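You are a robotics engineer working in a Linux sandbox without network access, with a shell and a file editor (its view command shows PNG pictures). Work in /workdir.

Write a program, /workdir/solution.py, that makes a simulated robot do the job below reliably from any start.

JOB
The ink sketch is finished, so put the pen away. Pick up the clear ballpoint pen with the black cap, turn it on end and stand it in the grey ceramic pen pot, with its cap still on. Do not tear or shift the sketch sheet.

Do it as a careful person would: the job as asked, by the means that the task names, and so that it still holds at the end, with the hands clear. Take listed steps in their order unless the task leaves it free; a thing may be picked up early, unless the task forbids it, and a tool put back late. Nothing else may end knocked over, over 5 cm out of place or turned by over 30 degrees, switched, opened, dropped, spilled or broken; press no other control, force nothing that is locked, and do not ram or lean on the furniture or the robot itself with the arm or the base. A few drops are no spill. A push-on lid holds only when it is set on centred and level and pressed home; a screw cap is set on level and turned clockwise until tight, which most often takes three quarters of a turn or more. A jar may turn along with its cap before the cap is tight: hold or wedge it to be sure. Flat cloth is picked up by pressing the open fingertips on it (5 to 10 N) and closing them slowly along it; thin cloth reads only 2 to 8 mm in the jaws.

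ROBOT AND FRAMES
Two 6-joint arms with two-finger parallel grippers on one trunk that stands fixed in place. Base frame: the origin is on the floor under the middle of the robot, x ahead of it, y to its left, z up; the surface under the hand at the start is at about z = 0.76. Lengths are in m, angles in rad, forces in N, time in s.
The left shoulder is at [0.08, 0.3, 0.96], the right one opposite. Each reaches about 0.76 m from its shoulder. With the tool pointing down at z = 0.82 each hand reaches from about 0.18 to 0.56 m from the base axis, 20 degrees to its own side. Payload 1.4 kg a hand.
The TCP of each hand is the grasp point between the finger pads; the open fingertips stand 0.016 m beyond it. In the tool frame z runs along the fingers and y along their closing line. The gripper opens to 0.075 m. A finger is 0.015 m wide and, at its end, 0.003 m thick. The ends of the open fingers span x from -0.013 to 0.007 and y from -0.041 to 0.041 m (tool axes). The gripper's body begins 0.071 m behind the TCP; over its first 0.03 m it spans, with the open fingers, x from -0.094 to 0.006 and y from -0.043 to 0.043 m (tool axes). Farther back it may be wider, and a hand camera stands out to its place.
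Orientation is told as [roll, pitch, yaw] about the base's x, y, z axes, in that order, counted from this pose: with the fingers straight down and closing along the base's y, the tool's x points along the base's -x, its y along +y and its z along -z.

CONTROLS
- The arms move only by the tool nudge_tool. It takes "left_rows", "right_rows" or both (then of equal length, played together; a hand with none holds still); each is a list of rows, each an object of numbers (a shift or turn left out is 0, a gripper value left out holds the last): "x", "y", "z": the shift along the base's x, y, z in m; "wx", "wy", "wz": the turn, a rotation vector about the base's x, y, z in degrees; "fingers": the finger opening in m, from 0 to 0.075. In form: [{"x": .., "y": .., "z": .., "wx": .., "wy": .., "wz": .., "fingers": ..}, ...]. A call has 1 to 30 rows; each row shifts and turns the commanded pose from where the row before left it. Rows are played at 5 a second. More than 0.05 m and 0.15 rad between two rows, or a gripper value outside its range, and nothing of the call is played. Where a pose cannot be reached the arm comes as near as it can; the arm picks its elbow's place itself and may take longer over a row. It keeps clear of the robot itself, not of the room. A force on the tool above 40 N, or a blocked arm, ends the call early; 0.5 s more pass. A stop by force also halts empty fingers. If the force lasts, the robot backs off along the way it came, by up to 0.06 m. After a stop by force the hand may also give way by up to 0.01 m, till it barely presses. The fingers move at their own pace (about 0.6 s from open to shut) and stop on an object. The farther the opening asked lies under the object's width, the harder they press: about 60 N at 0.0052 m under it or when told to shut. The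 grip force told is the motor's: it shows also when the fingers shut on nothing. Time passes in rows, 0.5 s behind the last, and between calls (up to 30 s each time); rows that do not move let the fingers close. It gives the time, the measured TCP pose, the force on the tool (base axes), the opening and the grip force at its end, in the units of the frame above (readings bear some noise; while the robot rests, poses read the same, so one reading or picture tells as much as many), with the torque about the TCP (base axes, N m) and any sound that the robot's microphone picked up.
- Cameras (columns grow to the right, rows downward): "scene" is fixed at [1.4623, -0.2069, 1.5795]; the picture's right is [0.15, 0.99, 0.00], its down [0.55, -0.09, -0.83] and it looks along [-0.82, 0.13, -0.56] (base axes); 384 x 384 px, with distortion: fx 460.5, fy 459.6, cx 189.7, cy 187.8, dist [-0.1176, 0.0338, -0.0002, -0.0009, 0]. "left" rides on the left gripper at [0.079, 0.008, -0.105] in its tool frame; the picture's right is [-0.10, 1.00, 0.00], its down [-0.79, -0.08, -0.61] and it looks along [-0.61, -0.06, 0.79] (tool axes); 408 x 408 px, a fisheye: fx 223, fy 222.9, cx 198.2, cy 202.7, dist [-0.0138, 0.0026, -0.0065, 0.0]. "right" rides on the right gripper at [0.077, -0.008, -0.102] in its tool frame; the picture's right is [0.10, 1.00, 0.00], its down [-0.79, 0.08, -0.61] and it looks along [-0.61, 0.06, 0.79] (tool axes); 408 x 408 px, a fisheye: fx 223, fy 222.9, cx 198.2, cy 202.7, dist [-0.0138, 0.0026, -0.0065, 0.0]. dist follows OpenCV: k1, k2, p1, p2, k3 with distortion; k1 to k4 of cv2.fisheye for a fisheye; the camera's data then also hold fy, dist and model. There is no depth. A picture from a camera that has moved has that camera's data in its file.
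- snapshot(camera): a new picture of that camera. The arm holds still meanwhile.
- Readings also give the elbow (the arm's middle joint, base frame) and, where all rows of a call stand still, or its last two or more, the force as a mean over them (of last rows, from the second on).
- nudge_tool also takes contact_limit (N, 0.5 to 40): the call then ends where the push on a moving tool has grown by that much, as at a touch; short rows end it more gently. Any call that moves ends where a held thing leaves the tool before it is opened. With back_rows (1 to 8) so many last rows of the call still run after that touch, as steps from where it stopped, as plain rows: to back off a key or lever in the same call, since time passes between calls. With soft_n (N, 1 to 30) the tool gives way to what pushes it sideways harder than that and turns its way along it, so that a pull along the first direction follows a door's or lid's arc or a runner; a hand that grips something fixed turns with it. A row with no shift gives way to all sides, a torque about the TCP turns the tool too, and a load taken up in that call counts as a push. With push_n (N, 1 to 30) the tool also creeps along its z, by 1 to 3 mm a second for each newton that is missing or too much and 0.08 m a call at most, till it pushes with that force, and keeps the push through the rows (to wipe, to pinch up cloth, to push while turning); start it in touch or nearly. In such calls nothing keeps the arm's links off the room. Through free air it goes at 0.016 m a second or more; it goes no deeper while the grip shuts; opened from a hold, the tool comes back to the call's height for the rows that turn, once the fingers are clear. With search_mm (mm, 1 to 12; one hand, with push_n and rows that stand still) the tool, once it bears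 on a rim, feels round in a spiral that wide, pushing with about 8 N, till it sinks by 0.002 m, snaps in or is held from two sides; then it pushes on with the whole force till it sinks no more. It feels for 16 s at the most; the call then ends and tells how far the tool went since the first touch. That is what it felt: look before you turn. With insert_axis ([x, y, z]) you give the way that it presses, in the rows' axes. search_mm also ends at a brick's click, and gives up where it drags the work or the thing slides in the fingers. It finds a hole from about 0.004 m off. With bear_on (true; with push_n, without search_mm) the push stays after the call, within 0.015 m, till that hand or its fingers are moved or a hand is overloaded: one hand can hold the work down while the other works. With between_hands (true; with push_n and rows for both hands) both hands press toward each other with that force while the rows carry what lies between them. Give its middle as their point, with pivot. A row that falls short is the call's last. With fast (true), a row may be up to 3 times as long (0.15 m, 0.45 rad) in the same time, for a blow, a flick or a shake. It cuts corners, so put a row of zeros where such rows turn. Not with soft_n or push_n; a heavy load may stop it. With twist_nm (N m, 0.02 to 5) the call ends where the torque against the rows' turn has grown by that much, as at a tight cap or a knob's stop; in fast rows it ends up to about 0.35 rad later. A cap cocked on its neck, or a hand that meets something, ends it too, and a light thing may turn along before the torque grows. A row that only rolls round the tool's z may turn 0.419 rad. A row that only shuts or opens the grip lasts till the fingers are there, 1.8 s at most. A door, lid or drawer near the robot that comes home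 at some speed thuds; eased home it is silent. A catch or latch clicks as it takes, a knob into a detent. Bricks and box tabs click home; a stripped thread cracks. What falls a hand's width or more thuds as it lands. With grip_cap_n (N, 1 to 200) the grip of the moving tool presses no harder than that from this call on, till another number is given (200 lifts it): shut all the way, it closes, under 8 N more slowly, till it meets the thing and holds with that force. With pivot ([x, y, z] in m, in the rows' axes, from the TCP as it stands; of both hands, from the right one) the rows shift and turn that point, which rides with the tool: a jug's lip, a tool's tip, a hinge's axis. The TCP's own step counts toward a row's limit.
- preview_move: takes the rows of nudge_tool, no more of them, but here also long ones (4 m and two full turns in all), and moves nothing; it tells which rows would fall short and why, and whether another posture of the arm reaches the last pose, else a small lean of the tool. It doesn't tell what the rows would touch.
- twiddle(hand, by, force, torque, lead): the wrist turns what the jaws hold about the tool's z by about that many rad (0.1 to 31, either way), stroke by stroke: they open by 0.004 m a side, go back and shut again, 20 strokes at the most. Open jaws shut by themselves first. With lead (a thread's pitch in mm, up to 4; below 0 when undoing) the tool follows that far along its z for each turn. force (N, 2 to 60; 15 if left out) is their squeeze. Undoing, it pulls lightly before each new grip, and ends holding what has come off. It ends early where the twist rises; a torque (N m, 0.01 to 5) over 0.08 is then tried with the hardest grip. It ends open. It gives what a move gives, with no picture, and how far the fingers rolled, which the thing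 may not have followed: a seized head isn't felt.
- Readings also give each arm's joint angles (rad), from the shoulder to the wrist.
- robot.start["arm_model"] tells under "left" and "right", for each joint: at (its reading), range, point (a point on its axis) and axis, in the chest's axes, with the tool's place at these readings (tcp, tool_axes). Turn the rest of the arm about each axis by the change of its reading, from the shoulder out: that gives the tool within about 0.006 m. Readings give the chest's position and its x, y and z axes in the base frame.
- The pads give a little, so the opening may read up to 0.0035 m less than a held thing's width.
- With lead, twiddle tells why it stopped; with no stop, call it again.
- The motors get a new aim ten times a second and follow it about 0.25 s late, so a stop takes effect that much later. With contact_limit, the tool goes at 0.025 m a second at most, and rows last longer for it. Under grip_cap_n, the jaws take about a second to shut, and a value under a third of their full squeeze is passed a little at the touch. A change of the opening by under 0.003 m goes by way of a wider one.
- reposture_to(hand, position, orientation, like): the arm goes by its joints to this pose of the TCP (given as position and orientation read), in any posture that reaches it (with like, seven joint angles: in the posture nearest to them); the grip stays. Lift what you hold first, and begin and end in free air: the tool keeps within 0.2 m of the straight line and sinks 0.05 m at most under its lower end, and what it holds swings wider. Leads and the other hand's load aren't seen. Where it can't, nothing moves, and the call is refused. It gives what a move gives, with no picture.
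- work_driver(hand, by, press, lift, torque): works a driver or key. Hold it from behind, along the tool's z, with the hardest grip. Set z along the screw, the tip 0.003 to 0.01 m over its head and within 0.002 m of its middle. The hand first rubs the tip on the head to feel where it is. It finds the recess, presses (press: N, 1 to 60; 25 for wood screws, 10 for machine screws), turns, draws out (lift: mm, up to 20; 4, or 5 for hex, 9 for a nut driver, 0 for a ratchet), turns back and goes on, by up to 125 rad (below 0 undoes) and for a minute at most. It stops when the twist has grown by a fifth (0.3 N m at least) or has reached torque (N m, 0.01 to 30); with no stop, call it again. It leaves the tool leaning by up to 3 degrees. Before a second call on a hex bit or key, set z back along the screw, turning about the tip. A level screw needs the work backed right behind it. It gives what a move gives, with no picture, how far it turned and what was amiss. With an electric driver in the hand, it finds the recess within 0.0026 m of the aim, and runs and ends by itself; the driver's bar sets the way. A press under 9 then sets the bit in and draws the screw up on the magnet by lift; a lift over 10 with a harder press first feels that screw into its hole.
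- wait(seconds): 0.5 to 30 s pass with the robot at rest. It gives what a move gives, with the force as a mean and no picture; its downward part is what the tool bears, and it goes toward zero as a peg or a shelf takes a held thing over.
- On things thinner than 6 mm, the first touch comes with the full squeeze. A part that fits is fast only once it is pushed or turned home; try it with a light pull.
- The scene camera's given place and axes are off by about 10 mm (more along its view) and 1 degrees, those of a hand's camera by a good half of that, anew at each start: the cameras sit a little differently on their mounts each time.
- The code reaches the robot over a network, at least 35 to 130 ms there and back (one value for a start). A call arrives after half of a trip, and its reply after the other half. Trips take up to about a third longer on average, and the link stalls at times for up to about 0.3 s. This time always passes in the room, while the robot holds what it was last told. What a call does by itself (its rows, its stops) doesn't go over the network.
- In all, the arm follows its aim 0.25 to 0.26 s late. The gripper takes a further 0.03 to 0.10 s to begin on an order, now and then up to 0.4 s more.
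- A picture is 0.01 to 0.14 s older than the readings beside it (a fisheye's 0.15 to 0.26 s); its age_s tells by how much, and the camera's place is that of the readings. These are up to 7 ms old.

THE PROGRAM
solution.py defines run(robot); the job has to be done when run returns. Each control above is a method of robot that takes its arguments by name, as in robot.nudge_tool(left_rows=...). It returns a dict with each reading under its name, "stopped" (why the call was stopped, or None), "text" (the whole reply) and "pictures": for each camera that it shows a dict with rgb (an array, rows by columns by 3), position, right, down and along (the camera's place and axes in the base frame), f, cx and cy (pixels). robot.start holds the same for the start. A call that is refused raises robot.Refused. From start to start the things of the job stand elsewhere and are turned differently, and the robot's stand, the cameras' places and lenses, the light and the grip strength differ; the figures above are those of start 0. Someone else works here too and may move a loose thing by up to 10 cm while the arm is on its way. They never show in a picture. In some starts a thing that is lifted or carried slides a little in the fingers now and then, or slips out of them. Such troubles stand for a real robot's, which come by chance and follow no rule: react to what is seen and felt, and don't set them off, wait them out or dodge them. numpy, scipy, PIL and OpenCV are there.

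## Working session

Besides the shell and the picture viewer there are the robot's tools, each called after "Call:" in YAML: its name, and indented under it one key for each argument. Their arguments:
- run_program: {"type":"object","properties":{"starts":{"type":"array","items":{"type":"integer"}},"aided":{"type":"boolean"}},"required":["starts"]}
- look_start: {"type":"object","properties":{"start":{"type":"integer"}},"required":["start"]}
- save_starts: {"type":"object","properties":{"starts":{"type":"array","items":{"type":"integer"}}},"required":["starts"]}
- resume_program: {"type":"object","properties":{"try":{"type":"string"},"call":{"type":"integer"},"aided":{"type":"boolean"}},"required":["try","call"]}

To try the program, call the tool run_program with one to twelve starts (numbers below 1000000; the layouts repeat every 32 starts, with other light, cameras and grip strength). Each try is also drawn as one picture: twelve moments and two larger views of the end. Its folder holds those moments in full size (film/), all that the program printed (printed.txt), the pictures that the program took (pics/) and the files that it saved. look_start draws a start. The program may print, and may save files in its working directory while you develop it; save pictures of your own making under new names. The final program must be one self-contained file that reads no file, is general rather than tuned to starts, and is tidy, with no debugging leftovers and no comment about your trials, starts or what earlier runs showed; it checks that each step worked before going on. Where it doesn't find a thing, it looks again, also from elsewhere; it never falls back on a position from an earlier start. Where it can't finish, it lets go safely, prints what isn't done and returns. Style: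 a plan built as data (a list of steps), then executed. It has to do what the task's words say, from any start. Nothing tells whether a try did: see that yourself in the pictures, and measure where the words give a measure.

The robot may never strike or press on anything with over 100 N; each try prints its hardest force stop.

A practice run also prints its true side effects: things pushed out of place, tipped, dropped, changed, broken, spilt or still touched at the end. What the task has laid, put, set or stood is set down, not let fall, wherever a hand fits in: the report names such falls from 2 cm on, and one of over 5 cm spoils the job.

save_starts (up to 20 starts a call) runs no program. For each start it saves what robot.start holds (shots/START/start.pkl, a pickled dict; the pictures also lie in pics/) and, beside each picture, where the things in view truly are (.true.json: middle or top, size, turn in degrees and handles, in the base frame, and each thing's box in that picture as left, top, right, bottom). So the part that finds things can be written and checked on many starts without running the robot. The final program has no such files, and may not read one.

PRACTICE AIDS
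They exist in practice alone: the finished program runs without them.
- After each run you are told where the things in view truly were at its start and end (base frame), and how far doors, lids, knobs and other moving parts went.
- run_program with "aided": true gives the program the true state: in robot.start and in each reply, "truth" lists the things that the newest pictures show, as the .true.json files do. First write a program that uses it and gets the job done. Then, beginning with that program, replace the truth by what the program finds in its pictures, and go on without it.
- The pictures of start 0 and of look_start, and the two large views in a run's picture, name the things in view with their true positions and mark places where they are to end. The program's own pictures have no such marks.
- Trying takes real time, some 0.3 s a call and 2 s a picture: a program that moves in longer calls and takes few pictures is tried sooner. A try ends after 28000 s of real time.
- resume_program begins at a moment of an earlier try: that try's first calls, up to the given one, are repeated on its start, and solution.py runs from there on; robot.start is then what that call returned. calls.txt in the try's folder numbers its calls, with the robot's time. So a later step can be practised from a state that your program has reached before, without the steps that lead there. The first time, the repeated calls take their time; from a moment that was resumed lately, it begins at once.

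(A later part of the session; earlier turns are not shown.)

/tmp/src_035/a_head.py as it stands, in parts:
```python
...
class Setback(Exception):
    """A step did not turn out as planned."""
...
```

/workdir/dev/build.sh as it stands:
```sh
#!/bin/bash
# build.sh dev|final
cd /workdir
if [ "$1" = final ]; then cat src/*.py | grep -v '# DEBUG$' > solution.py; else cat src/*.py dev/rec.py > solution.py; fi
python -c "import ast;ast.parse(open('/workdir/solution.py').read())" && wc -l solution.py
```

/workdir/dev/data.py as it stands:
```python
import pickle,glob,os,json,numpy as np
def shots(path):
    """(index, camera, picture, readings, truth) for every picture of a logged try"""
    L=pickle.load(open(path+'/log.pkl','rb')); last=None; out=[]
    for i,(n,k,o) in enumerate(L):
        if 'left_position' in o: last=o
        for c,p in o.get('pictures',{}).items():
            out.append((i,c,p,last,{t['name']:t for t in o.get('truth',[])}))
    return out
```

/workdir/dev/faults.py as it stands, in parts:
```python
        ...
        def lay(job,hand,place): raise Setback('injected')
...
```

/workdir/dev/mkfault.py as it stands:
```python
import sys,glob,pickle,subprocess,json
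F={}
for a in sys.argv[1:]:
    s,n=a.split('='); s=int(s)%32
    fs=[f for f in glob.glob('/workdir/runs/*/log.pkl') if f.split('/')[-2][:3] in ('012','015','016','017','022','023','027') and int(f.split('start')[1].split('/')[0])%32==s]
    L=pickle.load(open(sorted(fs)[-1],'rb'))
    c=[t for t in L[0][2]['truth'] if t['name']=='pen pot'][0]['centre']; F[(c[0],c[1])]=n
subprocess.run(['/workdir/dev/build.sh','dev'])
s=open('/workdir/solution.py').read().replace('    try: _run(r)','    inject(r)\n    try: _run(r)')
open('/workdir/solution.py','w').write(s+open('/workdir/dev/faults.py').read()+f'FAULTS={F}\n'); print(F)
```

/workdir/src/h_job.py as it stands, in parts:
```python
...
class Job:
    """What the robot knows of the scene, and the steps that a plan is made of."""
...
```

Call:
run_program:
  starts: [2,4,7,9,10,13]
  aided: true

```text
start 2: the program crashed; ended at 68 s after 46 calls; force stops 0; side effects: pen is still touched; picture: runs/041_start2/film.png
truly, at the start (base frame, m): ballpoint pen middle [0.562, 0.141, 0.765], turned -51.0 degrees; pen pot middle [0.721, -0.24, 0.805], turned 167.0 degrees; model stand middle [0.569, 0.639, 0.43], turned 0.0 degrees; curtain ring middle [0.395, 0.435, 0.839], slid to -0.0 (shut 0.0, open -0.094); curtain ring middle [0.353, 0.435, 0.839], slid to -0.0 (shut 0.0, open -0.056); curtain ring middle [0.455, 0.435, 0.839], slid to 0.0 (shut 0.0, open -0.15); curtain ring middle [0.31, 0.435, 0.839], slid to -0.0 (shut 0.0, open -0.017); wing nut middle [0.383, -0.12, 0.816], turned 0.0 degrees; curtain ring middle [0.535, 0.435, 0.839], slid to 0.0 (shut 0.0, open -0.226); washer middle [0.383, -0.12, 0.804], turned 0.0 degrees; washer middle [0.383, -0.12, 0.802], turned 0.0 degrees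; hex lock nut middle [0.383, -0.12, 0.797], turned 0.0 degrees; block magnet middle [0.51, 0.19, 0.763], turned 3.0 degrees; pen cap middle [0.534, 0.207, 0.766], turned -50.0 degrees; block magnet middle [0.514, -0.137, 0.763], turned 24.0 degrees; curtain ring middle [0.618, 0.435, 0.839], slid to 0.0 (shut 0.0, open -0.305)
truly, at the end (base frame, m): ballpoint pen middle [0.555, 0.142, 0.796], turned -23.0 degrees; pen pot middle [0.721, -0.24, 0.805], turned 167.0 degrees; model stand middle [0.569, 0.639, 0.43], turned 0.0 degrees; pen cap middle [0.528, 0.209, 0.798], turned -22.0 degrees; block magnet middle [0.51, 0.189, 0.763], turned 3.0 degrees; block magnet middle [0.508, 0.031, 0.763], turned 76.0 degrees; sketch sheet middle [0.625, 0.025, 0.76], its own corners [[0.511, -0.15, 0.76], [0.75, -0.15, 0.76], [0.75, 0.2, 0.76], [0.5, 0.2, 0.76]], 100% lying open; push pin middle [0.745, 0.197, 0.773], turned 0.0 degrees; curtain ring middle [0.535, 0.435, 0.839], slid to 0.0 (shut 0.0, open -0.226); curtain ring middle [0.455, 0.435, 0.839], slid to 0.0 (shut 0.0, open -0.15); wing nut middle [0.383, -0.12, 0.816], turned 0.0 degrees; hex lock nut middle [0.383, -0.12, 0.797], turned 0.0 degrees; curtain ring middle [0.395, 0.435, 0.839], slid to -0.0 (shut 0.0, open -0.094); desk lamp switch middle [0.878, 0.2, 0.831], turned to -22.0 degrees (shut -22.0, open 22.0); push pin middle [0.893, 0.031, 0.769], turned -110.0 degrees; pin dish middle [0.9, 0.04, 0.767], turned 0.0 degrees
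truly, parts that move: curtain ring slides from 0 (shut) to -94 (open) mm: -0 at the start, -0 to -0 on the way, -0 at the end; curtain ring slides from 0 (shut) to -56 (open) mm: -0 at the start, -0 to -0 on the way, -0 at the end; curtain ring slides from 0 (shut) to -150 (open) mm: 0 at the start, 0 to 0 on the way, 0 at the end; curtain ring slides from 0 (shut) to -17 (open) mm: -0 at the start, -0 to -0 on the way, -0 at the end; curtain ring slides from 0 (shut) to -226 (open) mm: 0 at the start, 0 to 0 on the way, 0 at the end; curtain ring slides from 0 (shut) to -305 (open) mm: 0 at the start, 0 to 0 on the way, 0 at the end; model turntable turns from 0 (shut) to 90 (open) degrees: 0 at the start, 0 to 0 on the way, 0 at the end; curtain ring slides from 0 (shut) to -379 (open) mm: 0 at the start, 0 to 0 on the way, 0 at the end
FAULT drop
Traceback (most recent call last):
  File "solution.py", line 1284, in run
    try: _run(r)
         ~~~~^^^
  File "solution.py", line 1256, in run
    job.attempt(job.next_plan)
    ~~~~~~~~~~~^^^^^^^^^^^^^^^
  File "solution.py", line 1248, in attempt
    getattr(self, step.action)(self.take_turn(step.side), **step.details)
    ~~~~~~~~~~~~~~~~~~~~~~~~~~^^^^^^^^^^^^^^^^^^^^^^^^^^^^^^^^^^^^^^^^^^^
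  File "solution.py", line 1122, in lay
    hand.travel(grip_pose(grip, place, HOVER))
    ~~~~~~~~~~~^^^^^^^^^^^^^^^^^^^^^^^^^^^^^^^
  File "solution.py", line 1310, in travel
    if S['n']==arg[0]:
               ~~~^^^
IndexError: list index out of range

start 4: the program crashed; ended at 23 s after 10 calls; force stops 0; side effects: none; picture: runs/041_start4/film.png
truly, at the start (base frame, m): ballpoint pen middle [0.462, 0.141, 0.765], turned -51.0 degrees; pen pot middle [0.504, -0.363, 0.805], turned -61.0 degrees; model stand middle [0.469, 0.639, 0.43], turned 0.0 degrees; curtain ring middle [0.435, 0.435, 0.839], slid to 0.0 (shut 0.0, open -0.226); curtain ring middle [0.355, 0.435, 0.839], slid to 0.0 (shut 0.0, open -0.15); pen cap middle [0.434, 0.207, 0.766], turned -50.0 degrees; block magnet middle [0.41, 0.19, 0.763], turned 3.0 degrees; curtain ring middle [0.295, 0.435, 0.839], slid to -0.0 (shut 0.0, open -0.094); curtain ring middle [0.518, 0.435, 0.839], slid to 0.0 (shut 0.0, open -0.305); curtain ring middle [0.253, 0.435, 0.839], slid to -0.0 (shut 0.0, open -0.056); block magnet middle [0.414, -0.137, 0.763], turned 24.0 degrees; wing nut middle [0.283, -0.12, 0.816], turned 0.0 degrees; washer middle [0.283, -0.12, 0.804], turned 0.0 degrees; washer middle [0.283, -0.12, 0.802], turned 0.0 degrees; hex lock nut middle [0.283, -0.12, 0.797], turned 0.0 degrees; curtain ring middle [0.596, 0.435, 0.839], slid to 0.0 (shut 0.0, open -0.379)
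truly, at the end (base frame, m): ballpoint pen middle [0.462, 0.141, 0.765], turned -51.0 degrees; pen pot middle [0.504, -0.363, 0.805], turned -61.0 degrees; model stand middle [0.469, 0.639, 0.43], turned 0.0 degrees; curtain ring middle [0.295, 0.435, 0.839], slid to -0.0 (shut 0.0, open -0.094); curtain ring middle [0.253, 0.435, 0.839], slid to -0.0 (shut 0.0, open -0.056); curtain ring middle [0.355, 0.435, 0.839], slid to 0.0 (shut 0.0, open -0.15); curtain ring middle [0.21, 0.435, 0.839], slid to -0.0 (shut 0.0, open -0.017); curtain ring middle [0.435, 0.435, 0.839], slid to 0.0 (shut 0.0, open -0.226); wing nut middle [0.283, -0.12, 0.816], turned 0.0 degrees; hex lock nut middle [0.283, -0.12, 0.797], turned 0.0 degrees; curtain ring middle [0.518, 0.435, 0.839], slid to 0.0 (shut 0.0, open -0.305); pen cap middle [0.434, 0.207, 0.766], turned -50.0 degrees; pebble middle [0.445, 0.665, 0.917], turned 40.0 degrees; model turntable middle [0.4, 0.699, 0.901], turned to 0.0 degrees (shut 0.0, open 90.0); plaster cube middle [0.37, 0.735, 0.937], turned 25.0 degrees; plaster wedge middle [0.664, 0.552, 0.897], turned 15.0 degrees
truly, parts that move: curtain ring slides from 0 (shut) to -226 (open) mm: 0 at the start, 0 to 0 on the way, 0 at the end; curtain ring slides from 0 (shut) to -150 (open) mm: 0 at the start, 0 to 0 on the way, 0 at the end; curtain ring slides from 0 (shut) to -94 (open) mm: -0 at the start, -0 to -0 on the way, -0 at the end; curtain ring slides from 0 (shut) to -305 (open) mm: 0 at the start, 0 to 0 on the way, 0 at the end; curtain ring slides from 0 (shut) to -56 (open) mm: -0 at the start, -0 to -0 on the way, -0 at the end; curtain ring slides from 0 (shut) to -379 (open) mm: 0 at the start, 0 to 0 on the way, 0 at the end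; model turntable turns from 0 (shut) to 90 (open) degrees: 0 at the start, 0 to 0 on the way, 0 at the end; curtain ring slides from 0 (shut) to -439 (open) mm: 0 at the start, 0 to 0 on the way, 0 at the end
FAULT pen
Traceback (most recent call last):
  File "solution.py", line 1284, in run
    try: _run(r)
         ~~~~^^^
  File "solution.py", line 1256, in run
    job.attempt(job.next_plan)
    ~~~~~~~~~~~^^^^^^^^^^^^^^^
  File "solution.py", line 1245, in attempt
    for step in planner():
                ~~~~~~~^^
  File "solution.py", line 1228, in next_plan
    self.survey()
    ~~~~~~~~~~~^^
  File "solution.py", line 1327, in survey
    S['done']=True; d=np.array([arg[0],arg[1],0])
                                ~~~^^^
IndexError: list index out of range

start 7: the program crashed; ended at 23 s after 10 calls; force stops 0; side effects: none; picture: runs/041_start7/film.png
truly, at the start (base frame, m): ballpoint pen middle [0.512, 0.141, 0.765], turned -51.0 degrees; pen pot middle [0.475, -0.31, 0.805], turned 47.0 degrees; model stand middle [0.519, 0.639, 0.43], turned 0.0 degrees; curtain ring middle [0.405, 0.435, 0.839], slid to 0.0 (shut 0.0, open -0.15); curtain ring middle [0.345, 0.435, 0.839], slid to -0.0 (shut 0.0, open -0.094); curtain ring middle [0.485, 0.435, 0.839], slid to 0.0 (shut 0.0, open -0.226); curtain ring middle [0.303, 0.435, 0.839], slid to -0.0 (shut 0.0, open -0.056); pen cap middle [0.484, 0.207, 0.766], turned -50.0 degrees; block magnet middle [0.46, 0.19, 0.763], turned 3.0 degrees; curtain ring middle [0.26, 0.435, 0.839], slid to -0.0 (shut 0.0, open -0.017); wing nut middle [0.333, -0.12, 0.816], turned 0.0 degrees; washer middle [0.333, -0.12, 0.804], turned 0.0 degrees; washer middle [0.333, -0.12, 0.802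], turned 0.0 degrees; hex lock nut middle [0.333, -0.12, 0.797], turned 0.0 degrees; block magnet middle [0.464, -0.137, 0.763], turned 24.0 degrees; curtain ring middle [0.568, 0.435, 0.839], slid to 0.0 (shut 0.0, open -0.305)
truly, at the end (base frame, m): ballpoint pen middle [0.512, 0.141, 0.765], turned -51.0 degrees; pen pot middle [0.475, -0.31, 0.805], turned 47.0 degrees; model stand middle [0.519, 0.639, 0.43], turned 0.0 degrees; curtain ring middle [0.303, 0.435, 0.839], slid to -0.0 (shut 0.0, open -0.056); curtain ring middle [0.26, 0.435, 0.839], slid to -0.0 (shut 0.0, open -0.017); curtain ring middle [0.345, 0.435, 0.839], slid to -0.0 (shut 0.0, open -0.094); curtain ring middle [0.405, 0.435, 0.839], slid to 0.0 (shut 0.0, open -0.15); curtain ring middle [0.485, 0.435, 0.839], slid to 0.0 (shut 0.0, open -0.226); wing nut middle [0.333, -0.12, 0.816], turned 0.0 degrees; block magnet middle [0.46, 0.19, 0.763], turned 3.0 degrees; pen cap middle [0.484, 0.207, 0.766], turned -50.0 degrees; curtain ring middle [0.568, 0.435, 0.839], slid to 0.0 (shut 0.0, open -0.305); block magnet middle [0.464, -0.137, 0.763], turned 24.0 degrees; pebble middle [0.495, 0.665, 0.917], turned 40.0 degrees; block magnet middle [0.457, 0.031, 0.763], turned 76.0 degrees; model turntable middle [0.45, 0.699, 0.901], turned to 0.0 degrees (shut 0.0, open 90.0)
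truly, parts that move: curtain ring slides from 0 (shut) to -150 (open) mm: 0 at the start, 0 to 0 on the way, 0 at the end; curtain ring slides from 0 (shut) to -94 (open) mm: -0 at the start, -0 to -0 on the way, -0 at the end; curtain ring slides from 0 (shut) to -226 (open) mm: 0 at the start, 0 to 0 on the way, 0 at the end; curtain ring slides from 0 (shut) to -56 (open) mm: -0 at the start, -0 to -0 on the way, -0 at the end; curtain ring slides from 0 (shut) to -17 (open) mm: -0 at the start, -0 to -0 on the way, -0 at the end; curtain ring slides from 0 (shut) to -305 (open) mm: 0 at the start, 0 to 0 on the way, 0 at the end; curtain ring slides from 0 (shut) to -379 (open) mm: 0 at the start, 0 to 0 on the way, 0 at the end; curtain ring slides from 0 (shut) to -439 (open) mm: 0 at the start, 0 to 0 on the way, 0 at the end
FAULT pot
Traceback (most recent call last):
  File "solution.py", line 1284, in run
    try: _run(r)
         ~~~~^^^
  File "solution.py", line 1256, in run
    job.attempt(job.next_plan)
    ~~~~~~~~~~~^^^^^^^^^^^^^^^
  File "solution.py", line 1245, in attempt
    for step in planner():
                ~~~~~~~^^
  File "solution.py", line 1228, in next_plan
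    self.survey()
    ~~~~~~~~~~~^^
  File "solution.py", line 1327, in survey
    S['done']=True; d=np.array([arg[0],arg[1],0])
                                ~~~^^^
IndexError: list index out of range

start 9: the program crashed; ended at 23 s after 10 calls; force stops 0; side effects: none; picture: runs/041_start9/film.png
truly, at the start (base frame, m): ballpoint pen middle [0.512, 0.091, 0.765], turned -51.0 degrees; pen pot middle [0.482, -0.375, 0.805], turned 1.0 degrees; model stand middle [0.519, 0.589, 0.43], turned 0.0 degrees; curtain ring middle [0.405, 0.385, 0.839], slid to 0.0 (shut 0.0, open -0.15); curtain ring middle [0.345, 0.385, 0.839], slid to -0.0 (shut 0.0, open -0.094); curtain ring middle [0.303, 0.385, 0.839], slid to -0.0 (shut 0.0, open -0.056); wing nut middle [0.333, -0.17, 0.816], turned 0.0 degrees; curtain ring middle [0.26, 0.385, 0.839], slid to -0.0 (shut 0.0, open -0.017); washer middle [0.333, -0.17, 0.804], turned 0.0 degrees; washer middle [0.333, -0.17, 0.802], turned 0.0 degrees; hex lock nut middle [0.333, -0.17, 0.797], turned 0.0 degrees; block magnet middle [0.464, -0.187, 0.763], turned 24.0 degrees; curtain ring middle [0.568, 0.385, 0.839], slid to 0.0 (shut 0.0, open -0.305); pen cap middle [0.484, 0.157, 0.766], turned -50.0 degrees; block magnet middle [0.46, 0.14, 0.763], turned 3.0 degrees; curtain ring middle [0.646, 0.385, 0.839], slid to 0.0 (shut 0.0, open -0.379)
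truly, at the end (base frame, m): ballpoint pen middle [0.512, 0.091, 0.765], turned -51.0 degrees; pen pot middle [0.482, -0.375, 0.805], turned 1.0 degrees; model stand middle [0.519, 0.589, 0.43], turned 0.0 degrees; curtain ring middle [0.303, 0.385, 0.839], slid to -0.0 (shut 0.0, open -0.056); curtain ring middle [0.26, 0.385, 0.839], slid to -0.0 (shut 0.0, open -0.017); curtain ring middle [0.345, 0.385, 0.839], slid to -0.0 (shut 0.0, open -0.094); curtain ring middle [0.405, 0.385, 0.839], slid to 0.0 (shut 0.0, open -0.15); wing nut middle [0.333, -0.17, 0.816], turned 0.0 degrees; hex lock nut middle [0.333, -0.17, 0.797], turned 0.0 degrees; curtain ring middle [0.485, 0.385, 0.839], slid to 0.0 (shut 0.0, open -0.226); curtain ring middle [0.568, 0.385, 0.839], slid to 0.0 (shut 0.0, open -0.305); pen cap middle [0.484, 0.157, 0.766], turned -50.0 degrees; pebble middle [0.495, 0.615, 0.917], turned 40.0 degrees; model turntable middle [0.45, 0.649, 0.901], turned to 0.0 degrees (shut 0.0, open 90.0); plaster cube middle [0.42, 0.685, 0.937], turned 25.0 degrees
truly, parts that move: curtain ring slides from 0 (shut) to -150 (open) mm: 0 at the start, 0 to 0 on the way, 0 at the end; curtain ring slides from 0 (shut) to -94 (open) mm: -0 at the start, -0 to -0 on the way, -0 at the end; curtain ring slides from 0 (shut) to -56 (open) mm: -0 at the start, -0 to -0 on the way, -0 at the end; curtain ring slides from 0 (shut) to -17 (open) mm: -0 at the start, -0 to -0 on the way, -0 at the end; curtain ring slides from 0 (shut) to -305 (open) mm: 0 at the start, 0 to 0 on the way, 0 at the end; curtain ring slides from 0 (shut) to -379 (open) mm: 0 at the start, 0 to 0 on the way, 0 at the end; curtain ring slides from 0 (shut) to -226 (open) mm: 0 at the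 start, 0 to 0 on the way, 0 at the end; model turntable turns from 0 (shut) to 90 (open) degrees: 0 at the start, 0 to 0 on the way, 0 at the end
FAULT slide
Traceback (most recent call last):
  File "solution.py", line 1284, in run
    try: _run(r)
         ~~~~^^^
  File "solution.py", line 1256, in run
    job.attempt(job.next_plan)
    ~~~~~~~~~~~^^^^^^^^^^^^^^^
  File "solution.py", line 1248, in attempt
    getattr(self, step.action)(self.take_turn(step.side), **step.details)
    ~~~~~~~~~~~~~~~~~~~~~~~~~~^^^^^^^^^^^^^^^^^^^^^^^^^^^^^^^^^^^^^^^^^^^
  File "solution.py", line 1342, in pick
    if S['n']!=arg[0]: return old(job,hand,grip)
               ~~~^^^
IndexError: list index out of range

start 10: the program crashed; ended at 158 s after 113 calls; force stops 0; side effects: pen is still touched; picture: runs/041_start10/film.png
truly, at the start (base frame, m): ballpoint pen middle [0.562, 0.141, 0.765], turned -51.0 degrees; pen pot middle [0.464, -0.223, 0.805], turned 158.0 degrees; model stand middle [0.569, 0.639, 0.43], turned 0.0 degrees; curtain ring middle [0.395, 0.435, 0.839], slid to -0.0 (shut 0.0, open -0.094); curtain ring middle [0.353, 0.435, 0.839], slid to -0.0 (shut 0.0, open -0.056); curtain ring middle [0.455, 0.435, 0.839], slid to 0.0 (shut 0.0, open -0.15); curtain ring middle [0.31, 0.435, 0.839], slid to -0.0 (shut 0.0, open -0.017); wing nut middle [0.383, -0.12, 0.816], turned 0.0 degrees; block magnet middle [0.51, 0.19, 0.763], turned 3.0 degrees; washer middle [0.383, -0.12, 0.804], turned 0.0 degrees; washer middle [0.383, -0.12, 0.802], turned 0.0 degrees; pen cap middle [0.534, 0.207, 0.766], turned -50.0 degrees; hex lock nut middle [0.383, -0.12, 0.797], turned 0.0 degrees; block magnet middle [0.514, -0.137, 0.763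], turned 24.0 degrees; curtain ring middle [0.618, 0.435, 0.839], slid to 0.0 (shut 0.0, open -0.305); block magnet middle [0.507, 0.031, 0.763], turned 76.0 degrees
truly, at the end (base frame, m): ballpoint pen middle [0.4, -0.004, 0.798], turned 24.0 degrees; pen pot middle [0.464, -0.223, 0.805], turned 158.0 degrees; model stand middle [0.569, 0.639, 0.43], turned 0.0 degrees; pen cap middle [0.362, 0.056, 0.798], turned 24.0 degrees; block magnet middle [0.508, 0.031, 0.763], turned 76.0 degrees; wing nut middle [0.383, -0.12, 0.816], turned 0.0 degrees; washer middle [0.383, -0.12, 0.804], turned 0.0 degrees; washer middle [0.383, -0.12, 0.802], turned 0.0 degrees; hex lock nut middle [0.383, -0.12, 0.797], turned 0.0 degrees; curtain ring middle [0.31, 0.435, 0.839], slid to -0.0 (shut 0.0, open -0.017); curtain ring middle [0.353, 0.435, 0.839], slid to -0.0 (shut 0.0, open -0.056); block magnet middle [0.514, -0.137, 0.763], turned 24.0 degrees; block magnet middle [0.51, 0.189, 0.763], turned 3.0 degrees; curtain ring middle [0.395, 0.435, 0.839], slid to -0.0 (shut 0.0, open -0.094); sketch sheet middle [0.625, 0.025, 0.76], its own corners [[0.511, -0.15, 0.76], [0.75, -0.15, 0.76], [0.75, 0.2, 0.76], [0.5, 0.2, 0.76]], 100% lying open; curtain ring middle [0.455, 0.435, 0.839], slid to 0.0 (shut 0.0, open -0.15)
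truly, parts that move: curtain ring slides from 0 (shut) to -94 (open) mm: -0 at the start, -0 to -0 on the way, -0 at the end; curtain ring slides from 0 (shut) to -56 (open) mm: -0 at the start, -0 to -0 on the way, -0 at the end; curtain ring slides from 0 (shut) to -150 (open) mm: 0 at the start, 0 to 0 on the way, 0 at the end; curtain ring slides from 0 (shut) to -17 (open) mm: -0 at the start, -0 to -0 on the way, -0 at the end; curtain ring slides from 0 (shut) to -305 (open) mm: 0 at the start, 0 to 0 on the way, 0 at the end; curtain ring slides from 0 (shut) to -226 (open) mm: 0 at the start, 0 to 0 on the way, 0 at the end; model turntable turns from 0 (shut) to 90 (open) degrees: 0 at the start, 0 to 0 on the way, 0 at the end; curtain ring slides from 0 (shut) to -379 (open) mm: 0 at the start, 0 to 0 on the way, 0 at the end
FAULT turn
Traceback (most recent call last):
  File "solution.py", line 1284, in run
    try: _run(r)
         ~~~~^^^
  File "solution.py", line 1256, in run
    job.attempt(job.next_plan)
    ~~~~~~~~~~~^^^^^^^^^^^^^^^
  File "solution.py", line 1248, in attempt
    getattr(self, step.action)(self.take_turn(step.side), **step.details)
    ~~~~~~~~~~~~~~~~~~~~~~~~~~^^^^^^^^^^^^^^^^^^^^^^^^^^^^^^^^^^^^^^^^^^^
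  File "solution.py", line 1352, in stand
    scores=scores+grip_merit(hand.side,hand.grip,places,job.table,job.pot)-20*np.abs(wrap(places.heading-np.radians(arg[0])))+6*arg[1]*on
                                                                                                                    ~~~^^^
IndexError: list index out of range

start 13: the program crashed; ended at 147 s after 105 calls; force stops 0; side effects: pen is still touched; picture: runs/041_start13/film.png
truly, at the start (base frame, m): ballpoint pen middle [0.512, 0.141, 0.765], turned -51.0 degrees; pen pot middle [0.473, -0.343, 0.805], turned -21.0 degrees; model stand middle [0.519, 0.639, 0.43], turned 0.0 degrees; curtain ring middle [0.405, 0.435, 0.839], slid to 0.0 (shut 0.0, open -0.15); curtain ring middle [0.345, 0.435, 0.839], slid to -0.0 (shut 0.0, open -0.094); curtain ring middle [0.485, 0.435, 0.839], slid to 0.0 (shut 0.0, open -0.226); pen cap middle [0.484, 0.207, 0.766], turned -50.0 degrees; curtain ring middle [0.303, 0.435, 0.839], slid to -0.0 (shut 0.0, open -0.056); block magnet middle [0.46, 0.19, 0.763], turned 3.0 degrees; curtain ring middle [0.26, 0.435, 0.839], slid to -0.0 (shut 0.0, open -0.017); wing nut middle [0.333, -0.12, 0.816], turned 0.0 degrees; washer middle [0.333, -0.12, 0.804], turned 0.0 degrees; washer middle [0.333, -0.12, 0.802], turned 0.0 degrees; hex lock nut middle [0.333, -0.12, 0.797], turned 0.0 degrees; block magnet middle [0.464, -0.137, 0.763], turned 24.0 degrees; curtain ring middle [0.568, 0.435, 0.839], slid to 0.0 (shut 0.0, open -0.305)
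truly, at the end (base frame, m): ballpoint pen middle [0.371, -0.338, 0.971], turned 178.0 degrees; pen pot middle [0.473, -0.343, 0.805], turned -21.0 degrees; model stand middle [0.519, 0.639, 0.43], turned 0.0 degrees; pen cap middle [0.387, -0.333, 1.041], turned 178.0 degrees; wing nut middle [0.333, -0.12, 0.816], turned 0.0 degrees; washer middle [0.333, -0.12, 0.804], turned 0.0 degrees; washer middle [0.333, -0.12, 0.802], turned 0.0 degrees; hex lock nut middle [0.333, -0.12, 0.797], turned 0.0 degrees; block magnet middle [0.464, -0.137, 0.763], turned 24.0 degrees; curtain ring middle [0.646, 0.435, 0.839], slid to 0.0 (shut 0.0, open -0.379); pebble middle [0.495, 0.665, 0.917], turned 40.0 degrees; model turntable middle [0.45, 0.699, 0.901], turned to 0.0 degrees (shut 0.0, open 90.0); block magnet middle [0.458, 0.031, 0.763], turned 76.0 degrees; plaster cube middle [0.42, 0.735, 0.937], turned 25.0 degrees; curtain ring middle [0.71, 0.435, 0.839], slid to 0.0 (shut 0.0, open -0.439); push pin middle [0.696, -0.145, 0.773], turned 0.0 degrees
truly, parts that move: curtain ring slides from 0 (shut) to -150 (open) mm: 0 at the start, 0 to 0 on the way, 0 at the end; curtain ring slides from 0 (shut) to -94 (open) mm: -0 at the start, -0 to -0 on the way, -0 at the end; curtain ring slides from 0 (shut) to -226 (open) mm: 0 at the start, 0 to 0 on the way, 0 at the end; curtain ring slides from 0 (shut) to -56 (open) mm: -0 at the start, -0 to -0 on the way, -0 at the end; curtain ring slides from 0 (shut) to -17 (open) mm: -0 at the start, -0 to -0 on the way, -0 at the end; curtain ring slides from 0 (shut) to -305 (open) mm: 0 at the start, 0 to 0 on the way, 0 at the end; model turntable turns from 0 (shut) to 90 (open) degrees: 0 at the start, 0 to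 0 on the way, 0 at the end; curtain ring slides from 0 (shut) to -379 (open) mm: 0 at the start, 0 to 0 on the way, 0 at the end
FAULT droppot
Traceback (most recent call last):
  File "solution.py", line 1284, in run
    try: _run(r)
         ~~~~^^^
  File "solution.py", line 1256, in run
    job.attempt(job.next_plan)
    ~~~~~~~~~~~^^^^^^^^^^^^^^^
  File "solution.py", line 1248, in attempt
    getattr(self, step.action)(self.take_turn(step.side), **step.details)
    ~~~~~~~~~~~~~~~~~~~~~~~~~~^^^^^^^^^^^^^^^^^^^^^^^^^^^^^^^^^^^^^^^^^^^
  File "solution.py", line 1172, in stand
    yaw, tilt = self.face_pot(hand)
                ~~~~~~~~~~~~~^^^^^^
  File "solution.py", line 1152, in face_pot
    self.see_pot(hand, anywhere=True)
    ~~~~~~~~~~~~^^^^^^^^^^^^^^^^^^^^^
  File "solution.py", line 1319, in see_pot
    if S['n']==arg[0]: drop(hand)
               ~~~^^^
IndexError: list index out of range
```

```bash
cd /workdir/dev; python mkfault.py 2=drop:1:0.6 4=pen:0.05:-0.06:15 7=pot:-0.06:0.06 9=slide:2:8:8 13=droppot:1
```

```text
1285 solution.py
{(0.721, -0.24): 'drop:1:0.6', (0.504, -0.363): 'pen:0.05:-0.06:15', (0.475, -0.31): 'pot:-0.06:0.06', (0.482, -0.375): 'slide:2:8:8', (0.473, -0.343): 'droppot:1'}
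```

Call:
run_program:
  starts: [2,4,7,9,13]
  aided: true

```text
start 2: the program ran to its end; ended at 289 s after 215 calls; force stops 0; side effects: none; picture: runs/042_start2/film.png
truly, at the start (base frame, m): ballpoint pen middle [0.562, 0.141, 0.765], turned -51.0 degrees; pen pot middle [0.721, -0.24, 0.805], turned 167.0 degrees; model stand middle [0.569, 0.639, 0.43], turned 0.0 degrees; curtain ring middle [0.395, 0.435, 0.839], slid to -0.0 (shut 0.0, open -0.094); curtain ring middle [0.353, 0.435, 0.839], slid to -0.0 (shut 0.0, open -0.056); curtain ring middle [0.455, 0.435, 0.839], slid to 0.0 (shut 0.0, open -0.15); curtain ring middle [0.31, 0.435, 0.839], slid to -0.0 (shut 0.0, open -0.017); wing nut middle [0.383, -0.12, 0.816], turned 0.0 degrees; curtain ring middle [0.535, 0.435, 0.839], slid to 0.0 (shut 0.0, open -0.226); washer middle [0.383, -0.12, 0.804], turned 0.0 degrees; washer middle [0.383, -0.12, 0.802], turned 0.0 degrees; hex lock nut middle [0.383, -0.12, 0.797], turned 0.0 degrees; block magnet middle [0.51, 0.19, 0.763], turned 3.0 degrees; pen cap middle [0.534, 0.207, 0.766], turned -50.0 degrees; block magnet middle [0.514, -0.137, 0.763], turned 24.0 degrees; curtain ring middle [0.618, 0.435, 0.839], slid to 0.0 (shut 0.0, open -0.305)
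truly, at the end (base frame, m): ballpoint pen middle [0.704, -0.257, 0.836], turned -179.0 degrees; pen pot middle [0.721, -0.24, 0.805], turned 167.0 degrees; model stand middle [0.569, 0.639, 0.43], turned 0.0 degrees; curtain ring middle [0.395, 0.435, 0.839], slid to -0.0 (shut 0.0, open -0.094); curtain ring middle [0.455, 0.435, 0.839], slid to 0.0 (shut 0.0, open -0.15); wing nut middle [0.383, -0.12, 0.816], turned 0.0 degrees; curtain ring middle [0.535, 0.435, 0.839], slid to 0.0 (shut 0.0, open -0.226); washer middle [0.383, -0.12, 0.802], turned 0.0 degrees; hex lock nut middle [0.383, -0.12, 0.797], turned 0.0 degrees; block magnet middle [0.514, -0.137, 0.763], turned 24.0 degrees; pen cap middle [0.695, -0.265, 0.907], turned -179.0 degrees; model turntable middle [0.5, 0.699, 0.901], turned to 0.0 degrees (shut 0.0, open 90.0); block magnet middle [0.508, 0.031, 0.763], turned 76.0 degrees
truly, parts that move: curtain ring slides from 0 (shut) to -94 (open) mm: -0 at the start, -0 to -0 on the way, -0 at the end; curtain ring slides from 0 (shut) to -56 (open) mm: -0 at the start, -0 to -0 on the way, -0 at the end; curtain ring slides from 0 (shut) to -150 (open) mm: 0 at the start, 0 to 0 on the way, 0 at the end; curtain ring slides from 0 (shut) to -17 (open) mm: -0 at the start, -0 to -0 on the way, -0 at the end; curtain ring slides from 0 (shut) to -226 (open) mm: 0 at the start, 0 to 0 on the way, 0 at the end; curtain ring slides from 0 (shut) to -305 (open) mm: 0 at the start, 0 to 0 on the way, 0 at the end; model turntable turns from 0 (shut) to 90 (open) degrees: 0 at the start, 0 to 0 on the way, 0 at the end; curtain ring slides from 0 (shut) to -379 (open) mm: 0 at the start, 0 to 0 on the way, 0 at the end
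FAULT drop:1:0.6
dropped at [0.505 0.073 0.884]
setback: held thing left
the pen stands in the pot

start 4: the program ran to its end; ended at 244 s after 182 calls; force stops 0; side effects: none; picture: runs/042_start4/film.png
truly, at the start (base frame, m): ballpoint pen middle [0.462, 0.141, 0.765], turned -51.0 degrees; pen pot middle [0.504, -0.363, 0.805], turned -61.0 degrees; model stand middle [0.469, 0.639, 0.43], turned 0.0 degrees; curtain ring middle [0.435, 0.435, 0.839], slid to 0.0 (shut 0.0, open -0.226); curtain ring middle [0.355, 0.435, 0.839], slid to 0.0 (shut 0.0, open -0.15); pen cap middle [0.434, 0.207, 0.766], turned -50.0 degrees; block magnet middle [0.41, 0.19, 0.763], turned 3.0 degrees; curtain ring middle [0.295, 0.435, 0.839], slid to -0.0 (shut 0.0, open -0.094); curtain ring middle [0.518, 0.435, 0.839], slid to 0.0 (shut 0.0, open -0.305); curtain ring middle [0.253, 0.435, 0.839], slid to -0.0 (shut 0.0, open -0.056); block magnet middle [0.414, -0.137, 0.763], turned 24.0 degrees; wing nut middle [0.283, -0.12, 0.816], turned 0.0 degrees; washer middle [0.283, -0.12, 0.804], turned 0.0 degrees; washer middle [0.283, -0.12, 0.802], turned 0.0 degrees; hex lock nut middle [0.283, -0.12, 0.797], turned 0.0 degrees; curtain ring middle [0.596, 0.435, 0.839], slid to 0.0 (shut 0.0, open -0.379)
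truly, at the end (base frame, m): ballpoint pen middle [0.514, -0.361, 0.826], turned -58.0 degrees; pen pot middle [0.504, -0.363, 0.805], turned -61.0 degrees; model stand middle [0.469, 0.639, 0.43], turned 0.0 degrees; curtain ring middle [0.435, 0.435, 0.839], slid to 0.0 (shut 0.0, open -0.226); pen cap middle [0.552, -0.351, 0.886], turned -58.0 degrees; curtain ring middle [0.518, 0.435, 0.839], slid to 0.0 (shut 0.0, open -0.305); wing nut middle [0.283, -0.12, 0.816], turned 0.0 degrees; washer middle [0.283, -0.12, 0.802], turned 0.0 degrees; hex lock nut middle [0.283, -0.12, 0.797], turned 0.0 degrees; block magnet middle [0.41, 0.189, 0.763], turned 3.0 degrees; block magnet middle [0.414, -0.137, 0.763], turned 24.0 degrees; pebble middle [0.445, 0.665, 0.917], turned 40.0 degrees; model turntable middle [0.4, 0.699, 0.901], turned to 0.0 degrees (shut 0.0, open 90.0); block magnet middle [0.408, 0.031, 0.763], turned 76.0 degrees; plaster wedge middle [0.664, 0.552, 0.897], turned 15.0 degrees; plaster cube middle [0.37, 0.735, 0.937], turned 25.0 degrees
truly, parts that move: curtain ring slides from 0 (shut) to -226 (open) mm: 0 at the start, 0 to 0 on the way, 0 at the end; curtain ring slides from 0 (shut) to -150 (open) mm: 0 at the start, 0 to 0 on the way, 0 at the end; curtain ring slides from 0 (shut) to -94 (open) mm: -0 at the start, -0 to -0 on the way, -0 at the end; curtain ring slides from 0 (shut) to -305 (open) mm: 0 at the start, 0 to 0 on the way, 0 at the end; curtain ring slides from 0 (shut) to -56 (open) mm: -0 at the start, -0 to -0 on the way, -0 at the end; curtain ring slides from 0 (shut) to -379 (open) mm: 0 at the start, 0 to 0 on the way, 0 at the end; model turntable turns from 0 (shut) to 90 (open) degrees: 0 at the start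, 0 to 0 on the way, 0 at the end; curtain ring slides from 0 (shut) to -439 (open) mm: 0 at the start, 0 to 0 on the way, 0 at the end
FAULT pen:0.05:-0.06:15
setback: the pen is not where it was seen
the pen stands in the pot

start 7: the program ran to its end; ended at 221 s after 170 calls; force stops 0; side effects: none; picture: runs/042_start7/film.png
truly, at the start (base frame, m): ballpoint pen middle [0.512, 0.141, 0.765], turned -51.0 degrees; pen pot middle [0.475, -0.31, 0.805], turned 47.0 degrees; model stand middle [0.519, 0.639, 0.43], turned 0.0 degrees; curtain ring middle [0.405, 0.435, 0.839], slid to 0.0 (shut 0.0, open -0.15); curtain ring middle [0.345, 0.435, 0.839], slid to -0.0 (shut 0.0, open -0.094); curtain ring middle [0.485, 0.435, 0.839], slid to 0.0 (shut 0.0, open -0.226); curtain ring middle [0.303, 0.435, 0.839], slid to -0.0 (shut 0.0, open -0.056); pen cap middle [0.484, 0.207, 0.766], turned -50.0 degrees; block magnet middle [0.46, 0.19, 0.763], turned 3.0 degrees; curtain ring middle [0.26, 0.435, 0.839], slid to -0.0 (shut 0.0, open -0.017); wing nut middle [0.333, -0.12, 0.816], turned 0.0 degrees; washer middle [0.333, -0.12, 0.804], turned 0.0 degrees; washer middle [0.333, -0.12, 0.802], turned 0.0 degrees; hex lock nut middle [0.333, -0.12, 0.797], turned 0.0 degrees; block magnet middle [0.464, -0.137, 0.763], turned 24.0 degrees; curtain ring middle [0.568, 0.435, 0.839], slid to 0.0 (shut 0.0, open -0.305)
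truly, at the end (base frame, m): ballpoint pen middle [0.464, -0.31, 0.826], turned 81.0 degrees; pen pot middle [0.475, -0.309, 0.805], turned 46.0 degrees; model stand middle [0.519, 0.639, 0.43], turned 0.0 degrees; pen cap middle [0.426, -0.307, 0.886], turned 81.0 degrees; curtain ring middle [0.345, 0.435, 0.839], slid to -0.0 (shut 0.0, open -0.094); curtain ring middle [0.405, 0.435, 0.839], slid to 0.0 (shut 0.0, open -0.15); curtain ring middle [0.485, 0.435, 0.839], slid to 0.0 (shut 0.0, open -0.226); wing nut middle [0.333, -0.12, 0.816], turned 0.0 degrees; block magnet middle [0.46, 0.189, 0.763], turned 3.0 degrees; curtain ring middle [0.568, 0.435, 0.839], slid to 0.0 (shut 0.0, open -0.305); block magnet middle [0.464, -0.137, 0.763], turned 24.0 degrees; model turntable middle [0.45, 0.699, 0.901], turned to 0.0 degrees (shut 0.0, open 90.0); block magnet middle [0.458, 0.031, 0.763], turned 76.0 degrees
truly, parts that move: curtain ring slides from 0 (shut) to -150 (open) mm: 0 at the start, 0 to 0 on the way, 0 at the end; curtain ring slides from 0 (shut) to -94 (open) mm: -0 at the start, -0 to -0 on the way, -0 at the end; curtain ring slides from 0 (shut) to -226 (open) mm: 0 at the start, 0 to 0 on the way, 0 at the end; curtain ring slides from 0 (shut) to -56 (open) mm: -0 at the start, -0 to -0 on the way, -0 at the end; curtain ring slides from 0 (shut) to -17 (open) mm: -0 at the start, -0 to -0 on the way, -0 at the end; curtain ring slides from 0 (shut) to -305 (open) mm: 0 at the start, 0 to 0 on the way, 0 at the end; curtain ring slides from 0 (shut) to -379 (open) mm: 0 at the start, 0 to 0 on the way, 0 at the end; curtain ring slides from 0 (shut) to -439 (open) mm: 0 at the start, 0 to 0 on the way, 0 at the end
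FAULT pot:-0.06:0.06
the pen stands in the pot

start 9: the program ran to its end; ended at 221 s after 160 calls; force stops 0; side effects: none; picture: runs/042_start9/film.png
truly, at the start (base frame, m): ballpoint pen middle [0.512, 0.091, 0.765], turned -51.0 degrees; pen pot middle [0.482, -0.375, 0.805], turned 1.0 degrees; model stand middle [0.519, 0.589, 0.43], turned 0.0 degrees; curtain ring middle [0.405, 0.385, 0.839], slid to 0.0 (shut 0.0, open -0.15); curtain ring middle [0.345, 0.385, 0.839], slid to -0.0 (shut 0.0, open -0.094); curtain ring middle [0.303, 0.385, 0.839], slid to -0.0 (shut 0.0, open -0.056); wing nut middle [0.333, -0.17, 0.816], turned 0.0 degrees; curtain ring middle [0.26, 0.385, 0.839], slid to -0.0 (shut 0.0, open -0.017); washer middle [0.333, -0.17, 0.804], turned 0.0 degrees; washer middle [0.333, -0.17, 0.802], turned 0.0 degrees; hex lock nut middle [0.333, -0.17, 0.797], turned 0.0 degrees; block magnet middle [0.464, -0.187, 0.763], turned 24.0 degrees; curtain ring middle [0.568, 0.385, 0.839], slid to 0.0 (shut 0.0, open -0.305); pen cap middle [0.484, 0.157, 0.766], turned -50.0 degrees; block magnet middle [0.46, 0.14, 0.763], turned 3.0 degrees; curtain ring middle [0.646, 0.385, 0.839], slid to 0.0 (shut 0.0, open -0.379)
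truly, at the end (base frame, m): ballpoint pen middle [0.471, -0.376, 0.826], turned -160.0 degrees; pen pot middle [0.482, -0.375, 0.805], turned 1.0 degrees; model stand middle [0.519, 0.589, 0.43], turned 0.0 degrees; pen cap middle [0.432, -0.377, 0.887], turned -160.0 degrees; curtain ring middle [0.405, 0.385, 0.839], slid to 0.0 (shut 0.0, open -0.15); curtain ring middle [0.485, 0.385, 0.839], slid to 0.0 (shut 0.0, open -0.226); wing nut middle [0.333, -0.17, 0.816], turned 0.0 degrees; block magnet middle [0.46, 0.14, 0.763], turned 3.0 degrees; pebble middle [0.495, 0.615, 0.917], turned 40.0 degrees; model turntable middle [0.45, 0.649, 0.901], turned to 0.0 degrees (shut 0.0, open 90.0); plaster cube middle [0.42, 0.685, 0.937], turned 25.0 degrees; block magnet middle [0.458, -0.019, 0.763], turned 76.0 degrees; plaster wedge middle [0.714, 0.502, 0.897], turned 15.0 degrees; bud vase middle [0.66, 0.59, 0.935], turned 0.0 degrees
truly, parts that move: curtain ring slides from 0 (shut) to -150 (open) mm: 0 at the start, 0 to 0 on the way, 0 at the end; curtain ring slides from 0 (shut) to -94 (open) mm: -0 at the start, -0 to -0 on the way, -0 at the end; curtain ring slides from 0 (shut) to -56 (open) mm: -0 at the start, -0 to -0 on the way, -0 at the end; curtain ring slides from 0 (shut) to -17 (open) mm: -0 at the start, -0 to -0 on the way, -0 at the end; curtain ring slides from 0 (shut) to -305 (open) mm: 0 at the start, 0 to 0 on the way, 0 at the end; curtain ring slides from 0 (shut) to -379 (open) mm: 0 at the start, 0 to 0 on the way, 0 at the end; curtain ring slides from 0 (shut) to -226 (open) mm: 0 at the start, 0 to 0 on the way, 0 at the end; model turntable turns from 0 (shut) to 90 (open) degrees: 0 at the start, 0 to 0 on the way,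 0 at the end
FAULT slide:2:8:8
the pen stands in the pot; not done: its cap was heard to come loose

start 13: the program ran to its end; ended at 465 s after 321 calls; force stops 0; side effects: none; picture: runs/042_start13/film.png
truly, at the start (base frame, m): ballpoint pen middle [0.512, 0.141, 0.765], turned -51.0 degrees; pen pot middle [0.473, -0.343, 0.805], turned -21.0 degrees; model stand middle [0.519, 0.639, 0.43], turned 0.0 degrees; curtain ring middle [0.405, 0.435, 0.839], slid to 0.0 (shut 0.0, open -0.15); curtain ring middle [0.345, 0.435, 0.839], slid to -0.0 (shut 0.0, open -0.094); curtain ring middle [0.485, 0.435, 0.839], slid to 0.0 (shut 0.0, open -0.226); pen cap middle [0.484, 0.207, 0.766], turned -50.0 degrees; curtain ring middle [0.303, 0.435, 0.839], slid to -0.0 (shut 0.0, open -0.056); block magnet middle [0.46, 0.19, 0.763], turned 3.0 degrees; curtain ring middle [0.26, 0.435, 0.839], slid to -0.0 (shut 0.0, open -0.017); wing nut middle [0.333, -0.12, 0.816], turned 0.0 degrees; washer middle [0.333, -0.12, 0.804], turned 0.0 degrees; washer middle [0.333, -0.12, 0.802], turned 0.0 degrees; hex lock nut middle [0.333, -0.12, 0.797], turned 0.0 degrees; block magnet middle [0.464, -0.137, 0.763], turned 24.0 degrees; curtain ring middle [0.568, 0.435, 0.839], slid to 0.0 (shut 0.0, open -0.305)
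truly, at the end (base frame, m): ballpoint pen middle [0.463, -0.342, 0.826], turned -104.0 degrees; pen pot middle [0.474, -0.343, 0.805], turned -21.0 degrees; model stand middle [0.519, 0.639, 0.43], turned 0.0 degrees; pen cap middle [0.427, -0.332, 0.887], turned -104.0 degrees; curtain ring middle [0.303, 0.435, 0.839], slid to -0.0 (shut 0.0, open -0.056); curtain ring middle [0.345, 0.435, 0.839], slid to -0.0 (shut 0.0, open -0.094); curtain ring middle [0.26, 0.435, 0.839], slid to -0.0 (shut 0.0, open -0.017); curtain ring middle [0.405, 0.435, 0.839], slid to 0.0 (shut 0.0, open -0.15); curtain ring middle [0.485, 0.435, 0.839], slid to 0.0 (shut 0.0, open -0.226); wing nut middle [0.333, -0.12, 0.816], turned 0.0 degrees; block magnet middle [0.46, 0.189, 0.763], turned 3.0 degrees; curtain ring middle [0.568, 0.435, 0.839], slid to 0.0 (shut 0.0, open -0.305); curtain ring middle [0.646, 0.435, 0.839], slid to 0.0 (shut 0.0, open -0.379); pebble middle [0.495, 0.665, 0.917], turned 40.0 degrees; model turntable middle [0.45, 0.699, 0.901], turned to 0.0 degrees (shut 0.0, open 90.0); plaster cube middle [0.42, 0.735, 0.937], turned 25.0 degrees
truly, parts that move: curtain ring slides from 0 (shut) to -150 (open) mm: 0 at the start, 0 to 0 on the way, 0 at the end; curtain ring slides from 0 (shut) to -94 (open) mm: -0 at the start, -0 to -0 on the way, -0 at the end; curtain ring slides from 0 (shut) to -226 (open) mm: 0 at the start, 0 to 0 on the way, 0 at the end; curtain ring slides from 0 (shut) to -56 (open) mm: -0 at the start, -0 to -0 on the way, -0 at the end; curtain ring slides from 0 (shut) to -17 (open) mm: -0 at the start, -0 to -0 on the way, -0 at the end; curtain ring slides from 0 (shut) to -305 (open) mm: 0 at the start, 0 to 0 on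 the way, 0 at the end; model turntable turns from 0 (shut) to 90 (open) degrees: 0 at the start, 0 to 0 on the way, 0 at the end; curtain ring slides from 0 (shut) to -379 (open) mm: 0 at the start, 0 to 0 on the way, 0 at the end
FAULT droppot:1
dropped at [ 0.38  -0.337  0.976]
setback: the pen slipped from the fingers
setback: the pen is not where it was seen
setback: the pen is not where it was seen
the pen stands in the pot
```

```bash
cd /workdir/dev; python - <<'E'
from vis import *
L=pickle.load(open('/workdir/runs/042_start9/log.pkl','rb'))
for i,(n,k,o) in enumerate(L):
    if o.get('heard'): print(i,n,str(k)[:100],o['heard'],o['right_gripper_width'])
n=0
for f in sorted(glob.glob('/workdir/runs/*/log.pkl')):
    if int(f.split('/')[-2][:3])<12: continue
    L=pickle.load(open(f,'rb')); n+=1
    H=[(i,o['heard']) for i,(n_,k,o) in enumerate(L) if o.get('heard')]
    if H: print(f.split('/')[-2],str(H)[:200])
print(n)
E
grep -v "^\[[0-9]*\]    {" ../runs/042_start9/notes.txt | sed -n 8,30p | cut -c1-150
```

```text
104 nudge_tool {'right_rows': [{'fingers': 0.0}, {'fingers': 0.0}, {'fingers': 0.0}], 'grip_cap_n': 25} pop 0.0068
012_start14 [(101, 'pop')]
017_start13 [(102, 'thud, thud')]
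017_start3 [(101, 'thud, thud, thud')]
017_start7 [(46, 'thud')]
022_start15 [(106, 'thud, thud')]
022_start19 [(113, 'thud, thud, thud')]
023_start11 [(107, 'thud')]
023_start13 [(102, 'thud, thud')]
023_start15 [(107, 'thud')]
023_start17 [(107, 'thud')]
023_start2 [(104, 'thud, thud, thud')]
023_start21 [(45, 'thud')]
023_start23 [(111, 'thud, thud, thud')]
023_start9 [(49, 'thud')]
024_start19 [(114, 'thud, thud, thud')]
024_start2 [(105, 'thud, thud, thud')]
042_start13 [(105, 'thud, thud, thud, thud')]
042_start2 [(47, 'thud')]
042_start9 [(104, 'pop')]
142
[44]   pen seen [0.494 0.131 0.765] -67 s 1.00 off [-2.  0.  3.]
[47] lay: left hand
[65]   lay error 3.9
[73] pick: right hand
[77]   pen seen [0.345 0.027 0.765] -65 s 1.00 off [  4. -23.  73.]
[82]   pen seen [0.346 0.026 0.765] -65 s 1.00 off [-1.  2. 36.]
[86]   pen seen [0.344 0.031 0.765] -65 s 1.00 off [ 1. -4. 19.]
[94]   table error 10.8
[95]   pen seen [0.347 0.028 0.765] -66 s 1.00 off [-2. -2. 11.]
[103]   pen seen [0.347 0.028 0.765] -66 s 1.00 off [-0.  0. 11.]
[106] stand: right hand
[109]   pot seen (array([ 0.482, -0.384,  0.851]), 1.0)
[112]   pot seen (array([ 0.484, -0.382,  0.85 ]), 0.87)
[128]   pot seen (array([ 0.485, -0.378,  0.851]), 0.88)
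[128]   enters: inside 0.61 (10) before 0.00 (0) off 0.0010
[128]   entry blocked False off [ -0.  -4. -13.]
[134]   enters: inside 0.60 (7) before -0.01 (26) off 0.0010
[150]   floor [ 6. -5.  8.]
[157] confirm: right hand
[159]   standing (0.99, np.float64(1.0))
[159] park: right hand
[160] the pen stands in the pot; not done: its cap was heard to come loose
```

```bash
cd /workdir/dev; cat >> faults.py <<'E'
    if kind=='margin':    # margin:mm:deg  take the pen again and again, each time so much nearer the cap and more leaning
        old=Job.pick
        def pick(job,hand,grip):
            S['n']+=1
            if S['n']!=2: return old(job,hand,grip)
            out=[]
            try:
                for k in range(1,7):
                    g=grip._replace(to_tip=grip.to_tip+k*arg[0]/1000,lean=grip.lean+np.radians(k*arg[1]))
                    old(job,hand,g); out.append((round(g.to_tip*1000),round(np.degrees(g.lean)),hand.opening,hand.popped))
                    if hand.popped: break
                    job.lay(hand,job.pen)
            except Setback as e: out.append(str(e))
            job.done=True; raise Setback(str(out))
        Job.pick=pick
E
python mkfault.py 2=margin:0:2.5 4=margin:0:2.5 7=margin:0:2.5 9=margin:0:2.5 14=margin:0:2.5 13=margin:3:0 10=margin:3:0 12=margin:3:0
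```

```text
1285 solution.py
{(0.721, -0.24): 'margin:0:2.5', (0.504, -0.363): 'margin:0:2.5', (0.475, -0.31): 'margin:0:2.5', (0.482, -0.375): 'margin:0:2.5', (0.492, -0.267): 'margin:0:2.5', (0.473, -0.343): 'margin:3:0', (0.464, -0.223): 'margin:3:0', (0.51, -0.233): 'margin:3:0'}
```

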